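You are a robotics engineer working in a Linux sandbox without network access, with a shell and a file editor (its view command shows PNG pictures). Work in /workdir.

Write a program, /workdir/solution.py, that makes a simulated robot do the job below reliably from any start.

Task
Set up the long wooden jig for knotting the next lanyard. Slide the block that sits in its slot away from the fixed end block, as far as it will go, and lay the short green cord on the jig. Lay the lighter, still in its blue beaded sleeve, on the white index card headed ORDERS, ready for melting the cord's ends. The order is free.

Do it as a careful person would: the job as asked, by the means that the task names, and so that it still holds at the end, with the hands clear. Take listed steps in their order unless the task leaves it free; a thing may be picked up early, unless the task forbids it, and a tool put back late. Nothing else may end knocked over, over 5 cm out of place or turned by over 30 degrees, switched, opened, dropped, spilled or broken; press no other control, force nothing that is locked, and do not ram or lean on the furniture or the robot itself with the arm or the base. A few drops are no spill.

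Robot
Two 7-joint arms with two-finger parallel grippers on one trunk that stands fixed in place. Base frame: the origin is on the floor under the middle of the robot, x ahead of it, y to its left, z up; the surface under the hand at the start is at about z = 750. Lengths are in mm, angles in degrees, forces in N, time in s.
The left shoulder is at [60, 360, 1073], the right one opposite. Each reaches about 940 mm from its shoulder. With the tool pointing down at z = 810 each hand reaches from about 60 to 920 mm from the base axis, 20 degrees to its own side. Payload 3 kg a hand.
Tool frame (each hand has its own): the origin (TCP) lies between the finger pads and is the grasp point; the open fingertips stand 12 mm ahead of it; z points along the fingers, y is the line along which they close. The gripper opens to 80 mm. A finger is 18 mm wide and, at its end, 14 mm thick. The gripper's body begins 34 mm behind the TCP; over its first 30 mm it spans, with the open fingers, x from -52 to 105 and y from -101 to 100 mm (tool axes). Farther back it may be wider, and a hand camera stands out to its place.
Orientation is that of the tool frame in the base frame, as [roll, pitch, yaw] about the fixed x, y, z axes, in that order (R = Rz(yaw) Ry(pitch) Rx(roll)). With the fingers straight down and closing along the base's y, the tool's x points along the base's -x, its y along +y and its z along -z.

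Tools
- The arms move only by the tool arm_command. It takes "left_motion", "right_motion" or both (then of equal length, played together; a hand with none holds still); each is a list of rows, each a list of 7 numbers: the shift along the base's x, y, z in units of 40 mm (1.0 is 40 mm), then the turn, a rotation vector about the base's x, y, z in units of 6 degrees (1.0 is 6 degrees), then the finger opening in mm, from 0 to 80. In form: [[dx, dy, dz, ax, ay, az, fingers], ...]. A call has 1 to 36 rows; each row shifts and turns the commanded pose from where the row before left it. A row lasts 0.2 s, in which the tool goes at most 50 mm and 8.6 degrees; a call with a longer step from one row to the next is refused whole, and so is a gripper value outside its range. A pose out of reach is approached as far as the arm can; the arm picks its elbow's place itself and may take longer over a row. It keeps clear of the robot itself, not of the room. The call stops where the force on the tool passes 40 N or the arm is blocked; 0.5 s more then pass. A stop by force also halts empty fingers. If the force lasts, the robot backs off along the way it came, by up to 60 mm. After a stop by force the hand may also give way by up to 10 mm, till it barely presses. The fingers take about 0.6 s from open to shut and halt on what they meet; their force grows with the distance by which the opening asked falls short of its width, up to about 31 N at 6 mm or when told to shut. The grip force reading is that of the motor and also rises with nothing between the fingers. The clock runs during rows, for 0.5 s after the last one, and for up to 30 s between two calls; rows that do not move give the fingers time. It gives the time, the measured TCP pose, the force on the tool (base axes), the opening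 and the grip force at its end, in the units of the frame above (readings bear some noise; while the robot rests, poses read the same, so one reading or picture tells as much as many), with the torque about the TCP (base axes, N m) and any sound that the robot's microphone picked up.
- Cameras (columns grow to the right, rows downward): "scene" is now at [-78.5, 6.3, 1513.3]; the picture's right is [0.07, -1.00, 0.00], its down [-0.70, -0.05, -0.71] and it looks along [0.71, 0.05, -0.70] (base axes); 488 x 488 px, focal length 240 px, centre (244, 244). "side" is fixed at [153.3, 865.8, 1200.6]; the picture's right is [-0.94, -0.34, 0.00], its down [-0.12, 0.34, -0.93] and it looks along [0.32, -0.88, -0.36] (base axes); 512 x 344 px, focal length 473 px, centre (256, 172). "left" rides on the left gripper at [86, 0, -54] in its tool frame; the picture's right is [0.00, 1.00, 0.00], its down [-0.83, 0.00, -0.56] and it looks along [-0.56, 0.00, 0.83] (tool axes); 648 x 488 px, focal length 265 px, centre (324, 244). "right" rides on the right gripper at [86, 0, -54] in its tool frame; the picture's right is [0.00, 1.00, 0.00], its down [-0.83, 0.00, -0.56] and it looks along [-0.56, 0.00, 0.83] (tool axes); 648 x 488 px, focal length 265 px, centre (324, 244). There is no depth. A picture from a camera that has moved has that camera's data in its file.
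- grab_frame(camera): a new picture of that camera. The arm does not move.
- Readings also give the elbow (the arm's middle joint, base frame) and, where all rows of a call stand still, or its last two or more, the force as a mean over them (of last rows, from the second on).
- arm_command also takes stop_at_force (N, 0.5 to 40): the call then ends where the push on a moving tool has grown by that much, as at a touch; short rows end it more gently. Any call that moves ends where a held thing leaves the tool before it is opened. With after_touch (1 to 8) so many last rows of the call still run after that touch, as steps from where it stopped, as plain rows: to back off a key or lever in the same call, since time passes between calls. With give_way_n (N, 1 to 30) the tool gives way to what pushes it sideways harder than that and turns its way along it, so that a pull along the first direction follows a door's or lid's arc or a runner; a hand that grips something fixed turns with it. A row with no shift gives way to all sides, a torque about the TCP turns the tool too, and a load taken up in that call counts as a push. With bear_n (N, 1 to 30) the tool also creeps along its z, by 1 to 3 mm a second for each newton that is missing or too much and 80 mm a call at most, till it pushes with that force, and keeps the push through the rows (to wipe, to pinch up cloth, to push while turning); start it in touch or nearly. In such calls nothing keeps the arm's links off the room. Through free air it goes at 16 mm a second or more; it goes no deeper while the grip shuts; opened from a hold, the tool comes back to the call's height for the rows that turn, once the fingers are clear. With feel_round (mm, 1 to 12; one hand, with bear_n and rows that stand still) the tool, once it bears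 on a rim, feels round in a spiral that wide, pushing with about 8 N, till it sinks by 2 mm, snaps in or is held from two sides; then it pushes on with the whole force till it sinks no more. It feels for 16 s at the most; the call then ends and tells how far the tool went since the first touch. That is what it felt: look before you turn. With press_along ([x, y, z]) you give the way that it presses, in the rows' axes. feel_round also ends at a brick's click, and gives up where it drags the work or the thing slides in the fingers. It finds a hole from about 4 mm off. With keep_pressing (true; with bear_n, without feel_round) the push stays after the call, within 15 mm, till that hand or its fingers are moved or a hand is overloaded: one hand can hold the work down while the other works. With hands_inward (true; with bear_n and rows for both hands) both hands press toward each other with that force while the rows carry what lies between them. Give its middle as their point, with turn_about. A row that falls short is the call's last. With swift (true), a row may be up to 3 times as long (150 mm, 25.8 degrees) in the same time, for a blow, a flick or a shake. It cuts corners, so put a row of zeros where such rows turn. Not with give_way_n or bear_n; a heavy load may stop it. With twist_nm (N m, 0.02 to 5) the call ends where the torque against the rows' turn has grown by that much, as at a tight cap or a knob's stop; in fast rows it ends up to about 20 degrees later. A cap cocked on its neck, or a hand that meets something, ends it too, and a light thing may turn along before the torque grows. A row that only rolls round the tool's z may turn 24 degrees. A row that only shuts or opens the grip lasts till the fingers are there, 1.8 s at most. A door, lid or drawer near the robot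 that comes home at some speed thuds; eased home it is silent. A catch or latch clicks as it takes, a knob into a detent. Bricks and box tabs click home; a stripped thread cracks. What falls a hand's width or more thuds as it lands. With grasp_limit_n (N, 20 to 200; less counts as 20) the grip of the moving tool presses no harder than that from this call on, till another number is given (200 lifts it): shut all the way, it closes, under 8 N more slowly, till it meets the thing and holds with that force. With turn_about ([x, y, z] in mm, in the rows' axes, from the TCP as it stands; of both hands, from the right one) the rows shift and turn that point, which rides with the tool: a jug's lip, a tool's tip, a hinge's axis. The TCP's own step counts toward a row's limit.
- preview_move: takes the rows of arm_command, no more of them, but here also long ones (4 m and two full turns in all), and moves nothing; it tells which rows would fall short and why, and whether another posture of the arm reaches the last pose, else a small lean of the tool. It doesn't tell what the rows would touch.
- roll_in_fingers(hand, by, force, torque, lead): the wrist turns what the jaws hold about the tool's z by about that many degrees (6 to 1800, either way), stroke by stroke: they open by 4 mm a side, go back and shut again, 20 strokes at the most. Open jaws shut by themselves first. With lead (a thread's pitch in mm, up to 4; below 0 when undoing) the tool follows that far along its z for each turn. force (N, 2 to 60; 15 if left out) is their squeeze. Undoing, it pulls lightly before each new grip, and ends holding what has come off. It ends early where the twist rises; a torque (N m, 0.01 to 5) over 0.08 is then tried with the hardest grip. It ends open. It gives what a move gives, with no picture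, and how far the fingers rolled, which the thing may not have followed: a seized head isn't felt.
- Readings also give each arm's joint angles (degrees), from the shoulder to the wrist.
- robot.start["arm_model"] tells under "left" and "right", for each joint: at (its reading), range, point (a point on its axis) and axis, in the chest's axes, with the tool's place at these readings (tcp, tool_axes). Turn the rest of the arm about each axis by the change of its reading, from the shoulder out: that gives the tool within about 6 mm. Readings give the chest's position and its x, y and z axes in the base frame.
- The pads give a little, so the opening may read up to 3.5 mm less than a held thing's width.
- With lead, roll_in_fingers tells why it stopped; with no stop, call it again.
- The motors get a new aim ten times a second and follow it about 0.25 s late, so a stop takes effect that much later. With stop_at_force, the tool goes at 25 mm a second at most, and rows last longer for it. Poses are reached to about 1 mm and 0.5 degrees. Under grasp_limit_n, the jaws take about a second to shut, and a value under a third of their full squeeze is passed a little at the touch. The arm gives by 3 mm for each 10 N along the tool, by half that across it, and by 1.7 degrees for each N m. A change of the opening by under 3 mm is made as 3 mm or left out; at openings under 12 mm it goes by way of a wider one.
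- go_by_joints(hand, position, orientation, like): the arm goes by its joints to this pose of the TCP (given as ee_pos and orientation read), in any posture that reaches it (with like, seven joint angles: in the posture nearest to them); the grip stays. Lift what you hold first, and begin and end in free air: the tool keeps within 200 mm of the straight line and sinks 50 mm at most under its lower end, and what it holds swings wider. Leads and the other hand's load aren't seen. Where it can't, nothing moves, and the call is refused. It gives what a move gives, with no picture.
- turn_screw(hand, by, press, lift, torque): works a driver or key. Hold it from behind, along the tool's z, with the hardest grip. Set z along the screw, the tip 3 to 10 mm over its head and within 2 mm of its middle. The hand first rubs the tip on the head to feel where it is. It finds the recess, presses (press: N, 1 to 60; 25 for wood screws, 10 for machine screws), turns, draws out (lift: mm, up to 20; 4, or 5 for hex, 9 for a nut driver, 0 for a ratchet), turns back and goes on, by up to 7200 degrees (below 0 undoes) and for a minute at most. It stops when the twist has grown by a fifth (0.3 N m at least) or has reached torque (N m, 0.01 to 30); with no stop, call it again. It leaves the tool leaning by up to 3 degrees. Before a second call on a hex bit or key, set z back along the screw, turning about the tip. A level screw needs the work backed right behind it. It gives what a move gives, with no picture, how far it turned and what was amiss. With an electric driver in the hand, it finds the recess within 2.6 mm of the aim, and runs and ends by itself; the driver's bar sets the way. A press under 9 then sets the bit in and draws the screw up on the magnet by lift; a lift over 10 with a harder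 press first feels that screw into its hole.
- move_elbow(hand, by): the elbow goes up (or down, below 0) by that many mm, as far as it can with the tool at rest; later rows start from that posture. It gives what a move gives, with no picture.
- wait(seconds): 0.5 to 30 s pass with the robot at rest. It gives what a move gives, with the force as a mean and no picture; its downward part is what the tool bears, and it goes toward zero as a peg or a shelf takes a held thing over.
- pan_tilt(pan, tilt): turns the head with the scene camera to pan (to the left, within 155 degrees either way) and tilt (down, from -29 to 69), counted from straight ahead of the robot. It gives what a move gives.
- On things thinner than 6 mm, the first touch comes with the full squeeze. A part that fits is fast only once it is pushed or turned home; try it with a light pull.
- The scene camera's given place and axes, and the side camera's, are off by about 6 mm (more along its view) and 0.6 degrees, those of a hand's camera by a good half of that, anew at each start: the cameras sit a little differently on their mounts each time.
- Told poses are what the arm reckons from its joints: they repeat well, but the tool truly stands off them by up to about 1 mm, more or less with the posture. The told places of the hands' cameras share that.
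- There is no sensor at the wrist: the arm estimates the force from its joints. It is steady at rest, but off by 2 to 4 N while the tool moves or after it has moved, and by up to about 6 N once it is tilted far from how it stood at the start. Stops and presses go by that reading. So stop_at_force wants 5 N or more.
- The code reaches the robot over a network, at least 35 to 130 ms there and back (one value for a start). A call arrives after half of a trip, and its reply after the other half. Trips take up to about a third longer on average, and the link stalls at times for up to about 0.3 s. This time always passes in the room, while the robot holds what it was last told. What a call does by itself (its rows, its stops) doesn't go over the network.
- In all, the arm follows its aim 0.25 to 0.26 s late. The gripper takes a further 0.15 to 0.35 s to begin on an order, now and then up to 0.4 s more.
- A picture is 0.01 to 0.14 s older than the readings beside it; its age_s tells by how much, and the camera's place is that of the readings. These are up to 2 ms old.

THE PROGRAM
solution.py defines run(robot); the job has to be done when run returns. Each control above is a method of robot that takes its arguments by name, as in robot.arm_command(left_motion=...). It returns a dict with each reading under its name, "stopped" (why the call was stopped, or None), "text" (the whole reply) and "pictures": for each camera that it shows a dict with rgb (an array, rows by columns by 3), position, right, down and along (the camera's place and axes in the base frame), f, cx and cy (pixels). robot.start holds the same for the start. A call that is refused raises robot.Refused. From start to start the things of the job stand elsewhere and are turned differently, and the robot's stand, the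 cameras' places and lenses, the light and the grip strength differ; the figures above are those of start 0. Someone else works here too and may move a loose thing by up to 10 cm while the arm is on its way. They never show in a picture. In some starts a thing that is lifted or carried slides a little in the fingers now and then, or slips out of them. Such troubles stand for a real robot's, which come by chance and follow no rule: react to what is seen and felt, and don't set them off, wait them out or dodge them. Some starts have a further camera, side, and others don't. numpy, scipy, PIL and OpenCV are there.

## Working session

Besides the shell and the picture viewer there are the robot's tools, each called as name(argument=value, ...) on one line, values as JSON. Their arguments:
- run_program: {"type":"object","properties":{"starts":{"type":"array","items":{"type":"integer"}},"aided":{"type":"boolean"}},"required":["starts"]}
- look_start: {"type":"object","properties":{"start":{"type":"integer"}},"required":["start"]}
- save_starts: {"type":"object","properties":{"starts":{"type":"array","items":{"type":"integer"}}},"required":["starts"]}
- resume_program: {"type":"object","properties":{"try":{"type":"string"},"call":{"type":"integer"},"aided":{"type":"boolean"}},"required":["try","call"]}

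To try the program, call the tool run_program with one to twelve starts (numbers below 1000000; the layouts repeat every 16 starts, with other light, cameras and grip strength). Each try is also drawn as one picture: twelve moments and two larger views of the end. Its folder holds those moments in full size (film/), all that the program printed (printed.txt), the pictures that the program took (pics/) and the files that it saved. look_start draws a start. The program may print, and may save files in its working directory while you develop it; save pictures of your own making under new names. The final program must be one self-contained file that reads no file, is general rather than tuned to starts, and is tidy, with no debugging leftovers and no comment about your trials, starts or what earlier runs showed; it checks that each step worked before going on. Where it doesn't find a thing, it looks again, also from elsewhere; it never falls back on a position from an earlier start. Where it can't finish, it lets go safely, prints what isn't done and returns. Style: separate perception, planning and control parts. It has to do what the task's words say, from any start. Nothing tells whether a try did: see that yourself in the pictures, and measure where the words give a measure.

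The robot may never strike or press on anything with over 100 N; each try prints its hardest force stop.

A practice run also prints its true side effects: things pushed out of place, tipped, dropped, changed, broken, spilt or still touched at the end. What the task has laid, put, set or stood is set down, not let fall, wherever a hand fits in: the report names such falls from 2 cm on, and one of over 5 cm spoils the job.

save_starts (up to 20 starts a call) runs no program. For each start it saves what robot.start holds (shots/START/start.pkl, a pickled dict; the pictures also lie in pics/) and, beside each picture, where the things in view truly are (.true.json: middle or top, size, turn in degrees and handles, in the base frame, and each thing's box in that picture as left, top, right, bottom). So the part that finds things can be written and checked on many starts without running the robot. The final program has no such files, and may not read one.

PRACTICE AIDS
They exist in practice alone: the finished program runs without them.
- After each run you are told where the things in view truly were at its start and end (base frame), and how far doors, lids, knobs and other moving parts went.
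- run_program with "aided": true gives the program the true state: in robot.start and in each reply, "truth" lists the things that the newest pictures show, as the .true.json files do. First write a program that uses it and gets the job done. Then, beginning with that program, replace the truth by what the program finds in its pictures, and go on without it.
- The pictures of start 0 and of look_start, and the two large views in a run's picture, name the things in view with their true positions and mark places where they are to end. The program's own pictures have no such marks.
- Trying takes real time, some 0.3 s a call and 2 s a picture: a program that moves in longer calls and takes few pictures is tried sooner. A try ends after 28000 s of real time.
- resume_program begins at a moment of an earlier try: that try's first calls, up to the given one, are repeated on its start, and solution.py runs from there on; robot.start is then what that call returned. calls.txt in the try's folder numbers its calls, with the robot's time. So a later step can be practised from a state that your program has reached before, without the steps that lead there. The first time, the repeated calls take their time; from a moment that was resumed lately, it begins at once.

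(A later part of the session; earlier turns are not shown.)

run_program(starts=[201,202,204,205,206,208], aided=true)

```text
start 201: the program ran to its end; ended at 225 s after 97 calls; force stops 0; side effects: none; picture: runs/015_start201/film.png
truly, at the start (base frame, mm): lighter middle [829.0, -47.0, 758.0], turned 130.0 degrees; index card middle [627.0, 362.0, 751.0], turned 6.0 degrees; sliding block middle [505.0, 6.0, 780.0], slid to 0.0 (shut 0.0, open 102.0); paracord offcut middle [632.0, 49.0, 752.0]; bracelet jig middle [500.0, 20.0, 780.0], turned -101.0 degrees; paracord middle [753.0, -115.0, 753.0]; shaker lid middle [806.0, 398.0, 831.0], turned -70.0 degrees; shaker lid middle [777.0, 435.0, 831.0], turned -52.0 degrees; salt dial middle [807.0, 398.0, 830.0], turned to 0.0 degrees (shut 0.0, open 90.0); pepper dial middle [776.0, 436.0, 830.0], turned to 90.0 degrees (shut 0.0, open 90.0); paracord middle [730.0, 353.0, 753.0]; salt shaker middle [806.0, 398.0, 791.0], turned -70.0 degrees; pepper shaker middle [777.0, 435.0, 791.0], turned -52.0 degrees; left sunglasses arm middle [846.0, 226.0, 773.0], turned to -0.0 degrees (shut 0.0, open 82.0); candle lid middle [900.0, -200.0, 791.0], turned -90.0 degrees; beaded sleeve middle [825.0, -51.0, 758.0], turned 130.0 degrees
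truly, at the end (base frame, mm): lighter middle [633.0, 363.0, 761.0], turned 95.0 degrees; index card middle [627.0, 361.0, 751.0], turned 6.0 degrees; sliding block middle [484.0, -97.0, 780.0], slid to 101.5 (shut 0.0, open 102.0); paracord offcut middle [531.0, 25.0, 774.0]; bracelet jig middle [498.0, 16.0, 780.0], turned -101.0 degrees; beaded sleeve middle [628.0, 363.0, 761.0], turned 95.0 degrees; spark wheel middle [669.0, 369.0, 761.0], turned to 0.0 degrees (shut 0.0, open 360.0); black plunger middle [724.0, -472.0, 756.0], slid to -0.0 (shut 0.0, open 4.0); shaker lid middle [777.0, 435.0, 831.0], turned -52.0 degrees; pepper dial middle [776.0, 436.0, 830.0], turned to 90.0 degrees (shut 0.0, open 90.0); paracord middle [730.0, 353.0, 753.0]; cord lock middle [735.0, -469.0, 756.0], turned -75.0 degrees; pepper shaker middle [777.0, 435.0, 791.0], turned -52.0 degrees; shaker lid middle [806.0, 398.0, 831.0], turned -70.0 degrees; salt dial middle [807.0, 398.0, 830.0], turned to 0.0 degrees (shut 0.0, open 90.0); salt shaker middle [806.0, 398.0, 791.0], turned -70.0 degrees
truly, parts that move: sliding block slides from 0 (shut) to 102 (open) mm: 0 at the start, 0 to 101.5 on the way, 101.5 at the end; salt dial turns from 0 (shut) to 90 (open) degrees: 0 at the start, 0 to 0 on the way, 0 at the end; pepper dial turns from 0 (shut) to 90 (open) degrees: 90 at the start, 90 to 90 on the way, 90 at the end; left sunglasses arm turns from 0 (shut) to 82 (open) degrees: -0 at the start, -0 to -0 on the way, -0 at the end; right sunglasses arm turns from 0 (shut) to 90 (open) degrees: 0 at the start, 0 to 0 on the way, 0 at the end; gas lever slides from 0 (shut) to 3 (open) mm: -0 at the start, -0 to -0 on the way, -0 at the end; spark wheel turns from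 0 (shut) to 360 (open) degrees: 0 at the start, 0 to 0 on the way, 0 at the end; black plunger slides from 0 (shut) to 4 (open) mm: -0 at the start, -0 to -0 on the way, -0 at the end
DROPS {'cord': 0.8085867010011245, 'lighter': 0.5245190060257261, 'stage': 0}
dropped cord at [529.  26. 879.] t 84.9
Setback: injected drop
dropped lighter at [761. -23. 797.] t 135.4
Setback: injected drop
Done.

start 202: the program ran to its end; ended at 235 s after 103 calls; force stops 0; side effects: none; picture: runs/015_start202/film.png
truly, at the start (base frame, mm): index card middle [631.0, 421.0, 751.0], turned 42.0 degrees; sliding block middle [463.0, -73.0, 780.0], slid to 0.0 (shut 0.0, open 102.0); paracord offcut middle [632.0, 49.0, 752.0]; bracelet jig middle [460.0, -59.0, 780.0], turned -110.0 degrees; paracord middle [753.0, -115.0, 753.0]; paracord middle [730.0, 353.0, 753.0]; shaker lid middle [777.0, 435.0, 831.0], turned -52.0 degrees; pepper dial middle [776.0, 436.0, 830.0], turned to 90.0 degrees (shut 0.0, open 90.0); shaker lid middle [806.0, 398.0, 831.0], turned -70.0 degrees; salt dial middle [807.0, 398.0, 830.0], turned to 0.0 degrees (shut 0.0, open 90.0); beaded sleeve middle [825.0, -51.0, 758.0], turned 130.0 degrees; pepper shaker middle [777.0, 435.0, 791.0], turned -52.0 degrees; salt shaker middle [806.0, 398.0, 791.0], turned -70.0 degrees; candle lid middle [900.0, -200.0, 791.0], turned -90.0 degrees; left sunglasses arm middle [846.0, 226.0, 773.0], turned to -0.0 degrees (shut 0.0, open 82.0); black plunger middle [724.0, -472.0, 756.0], slid to -0.0 (shut 0.0, open 4.0)
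truly, at the end (base frame, mm): lighter middle [636.0, 424.0, 761.0], turned 133.0 degrees; index card middle [631.0, 421.0, 751.0], turned 42.0 degrees; sliding block middle [426.0, -172.0, 780.0], slid to 101.5 (shut 0.0, open 102.0); paracord offcut middle [442.0, -66.0, 778.0]; bracelet jig middle [457.0, -62.0, 780.0], turned -110.0 degrees; beaded sleeve middle [632.0, 421.0, 761.0], turned 133.0 degrees; spark wheel middle [660.0, 451.0, 761.0], turned to -0.0 degrees (shut 0.0, open 360.0); black plunger middle [724.0, -472.0, 756.0], slid to -0.0 (shut 0.0, open 4.0); shaker lid middle [777.0, 435.0, 831.0], turned -52.0 degrees; pepper dial middle [776.0, 436.0, 830.0], turned to 90.0 degrees (shut 0.0, open 90.0); paracord middle [730.0, 353.0, 753.0]; cord lock middle [735.0, -469.0, 756.0], turned -75.0 degrees; pepper shaker middle [777.0, 435.0, 791.0], turned -52.0 degrees; shaker lid middle [806.0, 398.0, 831.0], turned -70.0 degrees; salt dial middle [807.0, 398.0, 830.0], turned to 0.0 degrees (shut 0.0, open 90.0); salt shaker middle [806.0, 398.0, 791.0], turned -70.0 degrees
truly, parts that move: sliding block slides from 0 (shut) to 102 (open) mm: 0 at the start, 0 to 101.5 on the way, 101.5 at the end; pepper dial turns from 0 (shut) to 90 (open) degrees: 90 at the start, 90 to 90 on the way, 90 at the end; salt dial turns from 0 (shut) to 90 (open) degrees: 0 at the start, 0 to 0 on the way, 0 at the end; left sunglasses arm turns from 0 (shut) to 82 (open) degrees: -0 at the start, -0 to -0 on the way, -0 at the end; black plunger slides from 0 (shut) to 4 (open) mm: -0 at the start, -0 to -0 on the way, -0 at the end; right sunglasses arm turns from 0 (shut) to 90 (open) degrees: 0 at the start, 0 to 0 on the way, 0 at the end; gas lever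 slides from 0 (shut) to 3 (open) mm: -0 at the start, -0 to -0 on the way, -0 at the end; spark wheel turns from 0 (shut) to 360 (open) degrees: 0 at the start, 0 to 0 on the way, -0 at the end
DROPS {'cord': 0.9544805260615182, 'lighter': 0.9070643517710555, 'stage': 0}
dropped cord at [441. -70. 880.] t 77.1
Setback: injected drop
dropped lighter at [685.  -8. 797.] t 159.2
Setback: injected drop
Done.

start 204: the program ran to its end; ended at 300 s after 133 calls; force stops 0; side effects: none; picture: runs/015_start204/film.png
truly, at the start (base frame, mm): lighter middle [829.0, 3.0, 758.0], turned 130.0 degrees; index card middle [656.0, 322.0, 751.0], turned 84.0 degrees; sliding block middle [484.0, -76.0, 780.0], slid to 0.0 (shut 0.0, open 102.0); paracord offcut middle [632.0, 99.0, 752.0]; bracelet jig middle [492.0, -89.0, 780.0], turned 88.0 degrees; paracord middle [753.0, -65.0, 753.0]; black plunger middle [724.0, -421.0, 756.0], slid to -0.0 (shut 0.0, open 4.0); cord lock middle [735.0, -419.0, 756.0], turned -75.0 degrees; candle lid middle [900.0, -150.0, 791.0], turned -90.0 degrees; candle tin middle [900.0, -150.0, 771.0], turned -90.0 degrees; bead middle [900.0, -255.0, 755.0], turned -90.0 degrees; beaded sleeve middle [825.0, -1.0, 758.0], turned 130.0 degrees; paracord middle [730.0, 403.0, 753.0]; bead middle [945.0, -275.0, 755.0], turned -90.0 degrees; shaker lid middle [806.0, 448.0, 831.0], turned -70.0 degrees; shaker lid middle [776.0, 486.0, 831.0], turned -52.0 degrees
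truly, at the end (base frame, mm): lighter middle [657.0, 328.0, 761.0], turned 173.0 degrees; index card middle [656.0, 322.0, 751.0], turned 84.0 degrees; sliding block middle [488.0, 30.0, 780.0], slid to 101.5 (shut 0.0, open 102.0); paracord offcut middle [505.0, -74.0, 768.0]; bracelet jig middle [492.0, -84.0, 780.0], turned 88.0 degrees; beaded sleeve middle [656.0, 323.0, 761.0], turned 173.0 degrees; black plunger middle [724.0, -421.0, 756.0], slid to -0.0 (shut 0.0, open 4.0); paracord middle [730.0, 403.0, 753.0]; cord lock middle [735.0, -419.0, 756.0], turned -75.0 degrees; shaker lid middle [776.0, 486.0, 831.0], turned -52.0 degrees; pepper dial middle [776.0, 486.0, 830.0], turned to 90.0 degrees (shut 0.0, open 90.0); pepper shaker middle [776.0, 486.0, 791.0], turned -52.0 degrees; shaker lid middle [806.0, 448.0, 831.0], turned -70.0 degrees; salt dial middle [807.0, 448.0, 830.0], turned to 0.0 degrees (shut 0.0, open 90.0); salt shaker middle [806.0, 448.0, 791.0], turned -70.0 degrees
truly, parts that move: sliding block slides from 0 (shut) to 102 (open) mm: 0 at the start, 0 to 101.5 on the way, 101.5 at the end; black plunger slides from 0 (shut) to 4 (open) mm: -0 at the start, -0 to -0 on the way, -0 at the end; pepper dial turns from 0 (shut) to 90 (open) degrees: 90 at the start, 90 to 90 on the way, 90 at the end; salt dial turns from 0 (shut) to 90 (open) degrees: 0 at the start, 0 to 0 on the way, 0 at the end; left sunglasses arm turns from 0 (shut) to 82 (open) degrees: -0 at the start, -0 to -0 on the way, -0 at the end; right sunglasses arm turns from 0 (shut) to 90 (open) degrees: 0 at the start, 0 to 0 on the way, 0 at the end; gas lever slides from 0 (shut) to 3 (open) mm: -0 at the start, -0 to -0 on the way, -0 at the end; spark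 wheel turns from 0 (shut) to 360 (open) degrees: 0 at the start, 0 to 0 on the way, 0 at the end
DROPS {'cord': 0.31091979691120786, 'lighter': 0.6220754881850351, 'stage': 1}
dropped cord at [625.  97. 860.] t 74.9
Setback: injected drop
dropped lighter at [658. 195. 797.] t 224.2
Setback: injected drop
Done.

start 205: the program ran to its end; ended at 330 s after 153 calls; force stops 0; side effects: none; picture: runs/015_start205/film.png
truly, at the start (base frame, mm): lighter middle [779.0, -97.0, 758.0], turned 130.0 degrees; index card middle [573.0, 240.0, 751.0], turned 136.0 degrees; sliding block middle [381.0, -74.0, 780.0], slid to 0.0 (shut 0.0, open 102.0); paracord offcut middle [582.0, -1.0, 752.0]; bracelet jig middle [394.0, -81.0, 780.0], turned 120.0 degrees; paracord middle [703.0, -165.0, 753.0]; shaker lid middle [727.0, 385.0, 831.0], turned -52.0 degrees; pepper dial middle [726.0, 386.0, 830.0], turned to 90.0 degrees (shut 0.0, open 90.0); paracord middle [680.0, 303.0, 753.0]; shaker lid middle [756.0, 348.0, 831.0], turned -70.0 degrees; salt dial middle [757.0, 348.0, 830.0], turned to 0.0 degrees (shut 0.0, open 90.0); beaded sleeve middle [775.0, -101.0, 758.0], turned 130.0 degrees; pepper shaker middle [727.0, 385.0, 791.0], turned -52.0 degrees; salt shaker middle [756.0, 348.0, 791.0], turned -70.0 degrees; candle lid middle [850.0, -250.0, 791.0], turned -90.0 degrees; candle tin middle [850.0, -250.0, 771.0], turned -90.0 degrees
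truly, at the end (base frame, mm): lighter middle [576.0, 235.0, 761.0], turned 46.0 degrees; index card middle [573.0, 240.0, 751.0], turned 136.0 degrees; sliding block middle [328.0, 17.0, 780.0], slid to 101.4 (shut 0.0, open 102.0); paracord offcut middle [398.0, -63.0, 768.0]; bracelet jig middle [392.0, -78.0, 780.0], turned 120.0 degrees; beaded sleeve middle [572.0, 239.0, 761.0], turned 46.0 degrees; shaker lid middle [727.0, 385.0, 831.0], turned -52.0 degrees; black plunger middle [674.0, -522.0, 756.0], slid to -0.0 (shut 0.0, open 4.0); cord lock middle [685.0, -519.0, 756.0], turned -75.0 degrees; paracord middle [680.0, 303.0, 753.0]; pepper shaker middle [727.0, 385.0, 791.0], turned -52.0 degrees; shaker lid middle [756.0, 348.0, 831.0], turned -70.0 degrees; salt dial middle [757.0, 348.0, 830.0], turned to 0.0 degrees (shut 0.0, open 90.0); salt shaker middle [756.0, 348.0, 791.0], turned -70.0 degrees; paracord offcut middle [616.0, 676.0, 752.0]; paracord middle [703.0, -165.0, 753.0]
truly, parts that move: sliding block slides from 0 (shut) to 102 (open) mm: 0 at the start, 0 to 101.4 on the way, 101.4 at the end; pepper dial turns from 0 (shut) to 90 (open) degrees: 90 at the start, 90 to 90 on the way, 90 at the end; salt dial turns from 0 (shut) to 90 (open) degrees: 0 at the start, 0 to 0 on the way, 0 at the end; left sunglasses arm turns from 0 (shut) to 82 (open) degrees: -0 at the start, -0 to -0 on the way, -0 at the end; right sunglasses arm turns from 0 (shut) to 90 (open) degrees: 0 at the start, 0 to 0 on the way, 0 at the end; spark wheel turns from 0 (shut) to 360 (open) degrees: 0 at the start, 0 to 0 on the way, -0 at the end; gas lever slides from 0 (shut) to 3 (open) mm: -0 at the start, -0 to -0 on the way, -0 at the end; black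 plunger slides from 0 (shut) to 4 (open) mm: -0 at the start, -0 to -0 on the way, -0 at the end
DROPS {'cord': 0.872530284557743, 'lighter': 0.773174112945995, 'stage': 1}
dropped cord at [445. -45. 880.] t 78.4
Setback: injected drop
dropped lighter at [583. 152. 795.] t 270.2
Setback: injected drop
Done.

start 206: the program ran to its end; ended at 273 s after 128 calls; force stops 0; side effects: none; picture: runs/015_start206/film.png
truly, at the start (base frame, mm): lighter middle [829.0, -47.0, 758.0], turned 130.0 degrees; index card middle [633.0, 334.0, 751.0], turned -20.0 degrees; sliding block middle [487.0, 52.0, 780.0], slid to 0.0 (shut 0.0, open 102.0); paracord offcut middle [632.0, 49.0, 752.0]; bracelet jig middle [481.0, 65.0, 780.0], turned -99.0 degrees; paracord middle [753.0, -115.0, 753.0]; shaker lid middle [776.0, 436.0, 831.0], turned -52.0 degrees; pepper dial middle [776.0, 436.0, 830.0], turned to 90.0 degrees (shut 0.0, open 90.0); beaded sleeve middle [825.0, -51.0, 758.0], turned 130.0 degrees; shaker lid middle [806.0, 398.0, 831.0], turned -70.0 degrees; salt dial middle [807.0, 398.0, 830.0], turned to 0.0 degrees (shut 0.0, open 90.0); candle lid middle [900.0, -200.0, 791.0], turned -90.0 degrees; paracord middle [730.0, 353.0, 753.0]; pepper shaker middle [776.0, 436.0, 791.0], turned -52.0 degrees; candle tin middle [900.0, -200.0, 771.0], turned -90.0 degrees; salt shaker middle [806.0, 398.0, 791.0], turned -70.0 degrees
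truly, at the end (base frame, mm): lighter middle [640.0, 337.0, 761.0], turned 68.0 degrees; index card middle [635.0, 338.0, 751.0], turned -22.0 degrees; sliding block middle [471.0, -54.0, 780.0], slid to 101.4 (shut 0.0, open 102.0); paracord offcut middle [467.0, 51.0, 768.0]; bracelet jig middle [481.0, 60.0, 780.0], turned -99.0 degrees; beaded sleeve middle [635.0, 339.0, 761.0], turned 68.0 degrees; black plunger middle [724.0, -471.0, 756.0], slid to -0.0 (shut 0.0, open 4.0); shaker lid middle [776.0, 436.0, 831.0], turned -52.0 degrees; pepper dial middle [776.0, 436.0, 830.0], turned to 90.0 degrees (shut 0.0, open 90.0); cord lock middle [735.0, -469.0, 756.0], turned -75.0 degrees; paracord middle [730.0, 353.0, 753.0]; pepper shaker middle [776.0, 436.0, 791.0], turned -52.0 degrees; shaker lid middle [806.0, 398.0, 831.0], turned -70.0 degrees; salt dial middle [807.0, 398.0, 830.0], turned to 0.0 degrees (shut 0.0, open 90.0); salt shaker middle [806.0, 398.0, 791.0], turned -70.0 degrees
truly, parts that move: sliding block slides from 0 (shut) to 102 (open) mm: 0 at the start, 0 to 101.4 on the way, 101.4 at the end; pepper dial turns from 0 (shut) to 90 (open) degrees: 90 at the start, 90 to 90 on the way, 90 at the end; salt dial turns from 0 (shut) to 90 (open) degrees: 0 at the start, 0 to 0 on the way, 0 at the end; left sunglasses arm turns from 0 (shut) to 82 (open) degrees: -0 at the start, -0 to -0 on the way, -0 at the end; right sunglasses arm turns from 0 (shut) to 90 (open) degrees: 0 at the start, 0 to 0 on the way, 0 at the end; gas lever slides from 0 (shut) to 3 (open) mm: -0 at the start, -0 to -0 on the way, -0 at the end; spark wheel turns from 0 (shut) to 360 (open) degrees: 0 at the start, 0 to 0 on the way, 0 at the end; black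 plunger slides from 0 (shut) to 4 (open) mm: -0 at the start, -0 to -0 on the way, -0 at the end
DROPS {'cord': 0.21778951783188166, 'lighter': 0.8520399481784658, 'stage': 1}
dropped cord at [626.  50. 821.] t 74.4
Setback: injected drop
dropped lighter at [637. 281. 796.] t 221.7
Setback: injected drop
Done.

start 208: the program ran to its end; ended at 469 s after 216 calls; force stops 0; side effects: none; picture: runs/015_start208/film.png
truly, at the start (base frame, mm): lighter middle [829.0, -47.0, 758.0], turned 130.0 degrees; index card middle [641.0, 308.0, 751.0], turned 121.0 degrees; sliding block middle [463.0, -86.0, 780.0], slid to 0.0 (shut 0.0, open 102.0); paracord offcut middle [632.0, 49.0, 752.0]; bracelet jig middle [466.0, -72.0, 780.0], turned -136.0 degrees; paracord middle [753.0, -115.0, 753.0]; paracord middle [730.0, 353.0, 753.0]; shaker lid middle [806.0, 398.0, 831.0], turned -70.0 degrees; salt dial middle [807.0, 398.0, 830.0], turned to 0.0 degrees (shut 0.0, open 90.0); shaker lid middle [777.0, 435.0, 831.0], turned -52.0 degrees; pepper dial middle [776.0, 436.0, 830.0], turned to 90.0 degrees (shut 0.0, open 90.0); left sunglasses arm middle [846.0, 226.0, 773.0], turned to -0.0 degrees (shut 0.0, open 82.0); black plunger middle [724.0, -472.0, 756.0], slid to -0.0 (shut 0.0, open 4.0); cord lock middle [735.0, -469.0, 756.0], turned -75.0 degrees; salt shaker middle [806.0, 398.0, 791.0], turned -70.0 degrees; pepper shaker middle [777.0, 435.0, 791.0], turned -52.0 degrees
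truly, at the end (base frame, mm): lighter middle [637.0, 313.0, 761.0], turned -150.0 degrees; index card middle [641.0, 308.0, 751.0], turned 121.0 degrees; sliding block middle [385.0, -163.0, 780.0], slid to 101.5 (shut 0.0, open 102.0); paracord offcut middle [442.0, -75.0, 768.0]; bracelet jig middle [461.0, -77.0, 780.0], turned -136.0 degrees; spark wheel middle [617.0, 343.0, 761.0], turned to 0.0 degrees (shut 0.0, open 360.0); beaded sleeve middle [640.0, 309.0, 761.0], turned -150.0 degrees; black plunger middle [724.0, -472.0, 756.0], slid to -0.0 (shut 0.0, open 4.0); shaker lid middle [777.0, 435.0, 831.0], turned -52.0 degrees; pepper dial middle [776.0, 436.0, 830.0], turned to 90.0 degrees (shut 0.0, open 90.0); paracord middle [730.0, 353.0, 753.0]; cord lock middle [735.0, -469.0, 756.0], turned -75.0 degrees; pepper shaker middle [777.0, 435.0, 791.0], turned -52.0 degrees; shaker lid middle [806.0, 398.0, 831.0], turned -70.0 degrees; salt dial middle [807.0, 398.0, 830.0], turned to 0.0 degrees (shut 0.0, open 90.0); salt shaker middle [806.0, 398.0, 791.0], turned -70.0 degrees
truly, parts that move: sliding block slides from 0 (shut) to 102 (open) mm: 0 at the start, 0 to 101.5 on the way, 101.5 at the end; salt dial turns from 0 (shut) to 90 (open) degrees: 0 at the start, 0 to 0 on the way, 0 at the end; pepper dial turns from 0 (shut) to 90 (open) degrees: 90 at the start, 90 to 90 on the way, 90 at the end; left sunglasses arm turns from 0 (shut) to 82 (open) degrees: -0 at the start, -0 to -0 on the way, -0 at the end; black plunger slides from 0 (shut) to 4 (open) mm: -0 at the start, -0 to -0 on the way, -0 at the end; right sunglasses arm turns from 0 (shut) to 90 (open) degrees: 0 at the start, 0 to 0 on the way, 0 at the end; gas lever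 slides from 0 (shut) to 3 (open) mm: -0 at the start, -0 to -0 on the way, -0 at the end; spark wheel turns from 0 (shut) to 360 (open) degrees: 0 at the start, 0 to 0 on the way, 0 at the end
DROPS {'cord': 0.5628753926568577, 'lighter': 0.7178017374084336, 'stage': 1}
dropped cord at [556.  25. 880.] t 80.1
Setback: injected drop
Setback: the left hand does not hold what it should
Setback: the left hand does not hold what it should
Setback: the left hand does not hold what it should
Setback: the left hand does not hold what it should
dropped lighter at [637. 253. 796.] t 400.9
Setback: injected drop
Done.
```

```bash
cd /workdir && ls && ls runs | tail -20 && wc -l src/*.py tools/*.py && cat src/p0_head.py
```

```text
pics
runs
shots
solution.py
src
start0
tools
012_start111
012_start112
012_start99
013_start115
013_start116
013_start120
013_start123
013_start124
013_start128
014_start128
014_start130
014_start131
014_start135
014_start141
015_start201
015_start202
015_start204
015_start205
015_start206
015_start208
  224 src/p0_head.py
  577 src/p1_perception.py
  330 src/p2_planning.py
  491 src/p3_control.py
   14 tools/bad.py
   10 tools/build.py
   15 tools/cache.py
   23 tools/common.py
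   19 tools/debug_tail.py
   12 tools/ed.py
   48 tools/evalp.py
   73 tools/fingerfit.py
   23 tools/inject.py
   40 tools/lib0.py
   16 tools/meas.py
   10 tools/mont.py
   19 tools/rl.py
    7 tools/t1.py
   11 tools/t2.py
    9 tools/t3.py
   16 tools/t5.py
 1987 total
"""Set up the lanyard jig and lay the lighter on the ORDERS card.

One hand holds the jig by its fixed block while the other slides the moving block to its stop.
The green cord is laid along the board, and the lighter is put on the card, by way of a free
place on the table where one arm cannot reach both.  Everything is found in the hand cameras'
pictures, looked at again just before it is touched, and checked once the hand has left.

Lengths are in mm, angles in degrees, forces in N.  Heights called h count from the table top.
"""
from contextlib import suppress
from dataclasses import dataclass, replace
from functools import cached_property, lru_cache, partial
from itertools import islice, product

import cv2
import numpy as np
from scipy import ndimage, sparse
from scipy.optimize import least_squares
from scipy.sparse.csgraph import dijkstra
from scipy.spatial import Delaunay
from scipy.spatial.transform import Rotation

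# ======================================================================================
# Sizes of the robot and of the things, and plain geometry
# ======================================================================================

TABLE_Z = 750.0
HANDS = ("left", "right")
SIDE = {"left": 1.0, "right": -1.0}
OPEN = 80.0
FINGERTIP = 12.0
FINGER_HALF_WIDTH = 9.0
CAMERA_AT = np.array([86.8, 0.0, -52.7])
CAMERA_AXES = np.array([[0.0, 1.0, 0.0], [-0.827, 0.0, -0.5622], [-0.5622, 0.0, 0.827]])

# The jig's frame: u runs from the fixed block to the slider, v across (the ruler lies at v < 0).
BOARD = (330.0, 80.0, 16.0)
BLOCK = (30.0, 50.0, 28.0)
BLOCK_TOP = BOARD[2] + BLOCK[2]
PIN_TOP = 60.0
BLOCK_V = 8.0
FIXED_U = -142.0
SLIDER_STOP_U = 114.3
RULER = (-141.5, 141.5, -37.0, -19.5)
TRACK = (-50.0, 157.0, 4.0, 12.0)

CARD = (127.0, 76.0)
SLEEVE = (69.0, 29.0, 16.0)
LIGHTER = (92.0, 30.0)  # room for the sleeve with the lighter's head at either end
CORD_LENGTH = 255.0
CORD_RADIUS = 2.0


def other_hand(hand):
    return HANDS[1 - HANDS.index(hand)]


def heading(yaw):
    """The level unit vector that points along yaw."""
    return np.array([np.cos(np.radians(yaw)), np.sin(np.radians(yaw)), 0.0])


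def bearing(vector):
    return float(np.degrees(np.arctan2(vector[1], vector[0])))


def wrap(angle, period=360.0):
    return (angle + period / 2) % period - period / 2


def up(dz):
    return np.array([0.0, 0.0, dz])


def box(x, y, z):
    """An axis-parallel box as its low and its high corner."""
    return np.sort(np.array([x, y, z], float), axis=1).T


def box_points(corners, step):
    """A grid that fills a box."""
    axes = [np.linspace(a, b, int(np.ceil((b - a) / step)) + 1) for a, b in corners.T]
    return np.stack(np.meshgrid(*axes, indexing="ij"), -1).reshape(-1, 3)


def finger_boxes(opening):
    """Both fingers in the tool frame."""
    half = opening / 2
    return [box((-w, w), (side * (half + inner), side * (half + outer)), z) for side in (1, -1)
            for w, inner, outer, z in ((9, 0, 15, (-5, FINGERTIP)), (10, 4, 22, (-14, -5)),
                                       (11, 4, 28, (-34, -14)))]


def body_boxes():
    """The gripper's body, its camera and the wrist in the tool frame."""
    return [box((-22, 22), (-101, 101), (-50, -34)), box((-52, 34), (-101, 101), (-105, -50)),
            box((66, 107), (-20, 20), (-80, -34)), box((34, 80), (-8, 8), (-105, -60)),
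            box((-55, 55), (-55, 55), (-210, -105))]


@dataclass(frozen=True)
class Spot:
    """Where a thing lies on the table and how it is turned."""
    x: float
    y: float
    yaw: float

    @property
    def axes(self):
        return np.array([heading(self.yaw), heading(self.yaw + 90), up(1)])

    @property
    def origin(self):
        return np.array([self.x, self.y, TABLE_Z])

    def to_world(self, local):
        return self.origin + np.asarray(local, float) @ self.axes

    def to_local(self, world):
        return (np.asarray(world, float) - self.origin) @ self.axes.T

    def footprint(self, size):
        """World points that cover a rectangle of that size round the spot."""
        return self.to_world(box_points(box((-size[0] / 2, size[0] / 2), (-size[1] / 2, size[1] / 2), (0, 0)), 6.0))

    def overhang(self, size, points):
        """How far each world point lies outside a rectangle of that size round the spot."""
        return (np.abs(self.to_local(points)[:, :2]) - np.array(size[:2]) / 2).max(1)

    def shift_to(self, other, reach):
        """How far apart the two spots are for points up to reach from the middle."""
        turn = np.radians(abs(wrap(other.yaw - self.yaw, 180)))
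        return float(np.linalg.norm(other.origin - self.origin) + turn * reach)


@dataclass(frozen=True)
class Jig(Spot):
    slider_u: float = 0.0

    def boxes(self, pins=False):
        """The board and the blocks in the jig's frame."""
        parts = [box((-BOARD[0] / 2, BOARD[0] / 2), (-BOARD[1] / 2, BOARD[1] / 2), (0, BOARD[2]))]
        for u in (FIXED_U, self.slider_u):
            parts.append(box((u - BLOCK[0] / 2, u + BLOCK[0] / 2),
                             (BLOCK_V - BLOCK[1] / 2, BLOCK_V + BLOCK[1] / 2), (BOARD[2], BLOCK_TOP)))
            if pins:
                parts.append(box((u - 4, u + 4), (BLOCK_V - 4, BLOCK_V + 4), (BLOCK_TOP, PIN_TOP)))
        return parts

    @cached_property
    def tops(self):
        """World points that cover the jig's upper faces."""
        faces = [np.array([[*low[:2], high[2]], high]) for low, high in self.boxes(pins=True)]
        return self.to_world(np.concatenate([box_points(face, 6.0) for face in faces]))


@dataclass(frozen=True)
class Cord:
    """The cord's centre line, evenly sampled."""
    points: np.ndarray

    @property
    def stations(self):
        return np.r_[0.0, np.cumsum(np.linalg.norm(np.diff(self.points[:, :2], axis=0), axis=1))]

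    @property
    def length(self):
        return float(self.stations[-1])

    def at(self, offset):
        """The point that lies offset along the cord from its middle."""
        return np.array([np.interp(self.length / 2 + offset, self.stations, c) for c in self.points.T])

    def yaw_at(self, offset):
        return bearing(self.at(offset + 15) - self.at(offset - 15))

    def nearest(self, point):
        return self.points[np.linalg.norm((self.points - point)[:, :2], axis=1).argmin()]

    def gaps_to(self, other):
        return [np.linalg.norm((other.nearest(point) - point)[:2]) for point in self.points]




@dataclass(frozen=True)
class Pose:
    """A pose of a hand with level jaws. Its camera looks along yaw; a lean above 0 raises the camera."""
    position: np.ndarray
    yaw: float
    lean: float = 0.0

    @cached_property
    def axes(self):
        return Rotation.from_euler("yz", [self.lean, self.yaw], degrees=True).as_matrix() * [-1, 1, -1]

    @property
    def h(self):
        return float(self.position[2] - TABLE_Z)

    @property
    def spot(self):
        return Spot(*self.position[:2], self.yaw)

    def at_height(self, h):
        return self.shifted(up(h - self.h))

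    def shifted(self, vector):
        return replace(self, position=self.position + vector)

    def carried(self, before, after):
        """This pose, moved along with a thing that has shifted a little."""
        turn = wrap(after.yaw - before.yaw, 180)
        position = replace(after, yaw=before.yaw + turn).to_world(before.to_local(self.position))
        return Pose(position, self.yaw + turn, self.lean)

    def way_to(self, other):
        """The length of the move to another pose; a degree counts for as long as it takes."""
        return max(np.linalg.norm(other.position - self.position),
                   5.6 * np.hypot(other.yaw - self.yaw, other.lean - self.lean))

    def towards(self, other, part):
        return Pose(self.position + part * (other.position - self.position),
                    self.yaw + part * (other.yaw - self.yaw), self.lean + part * (other.lean - self.lean))
```

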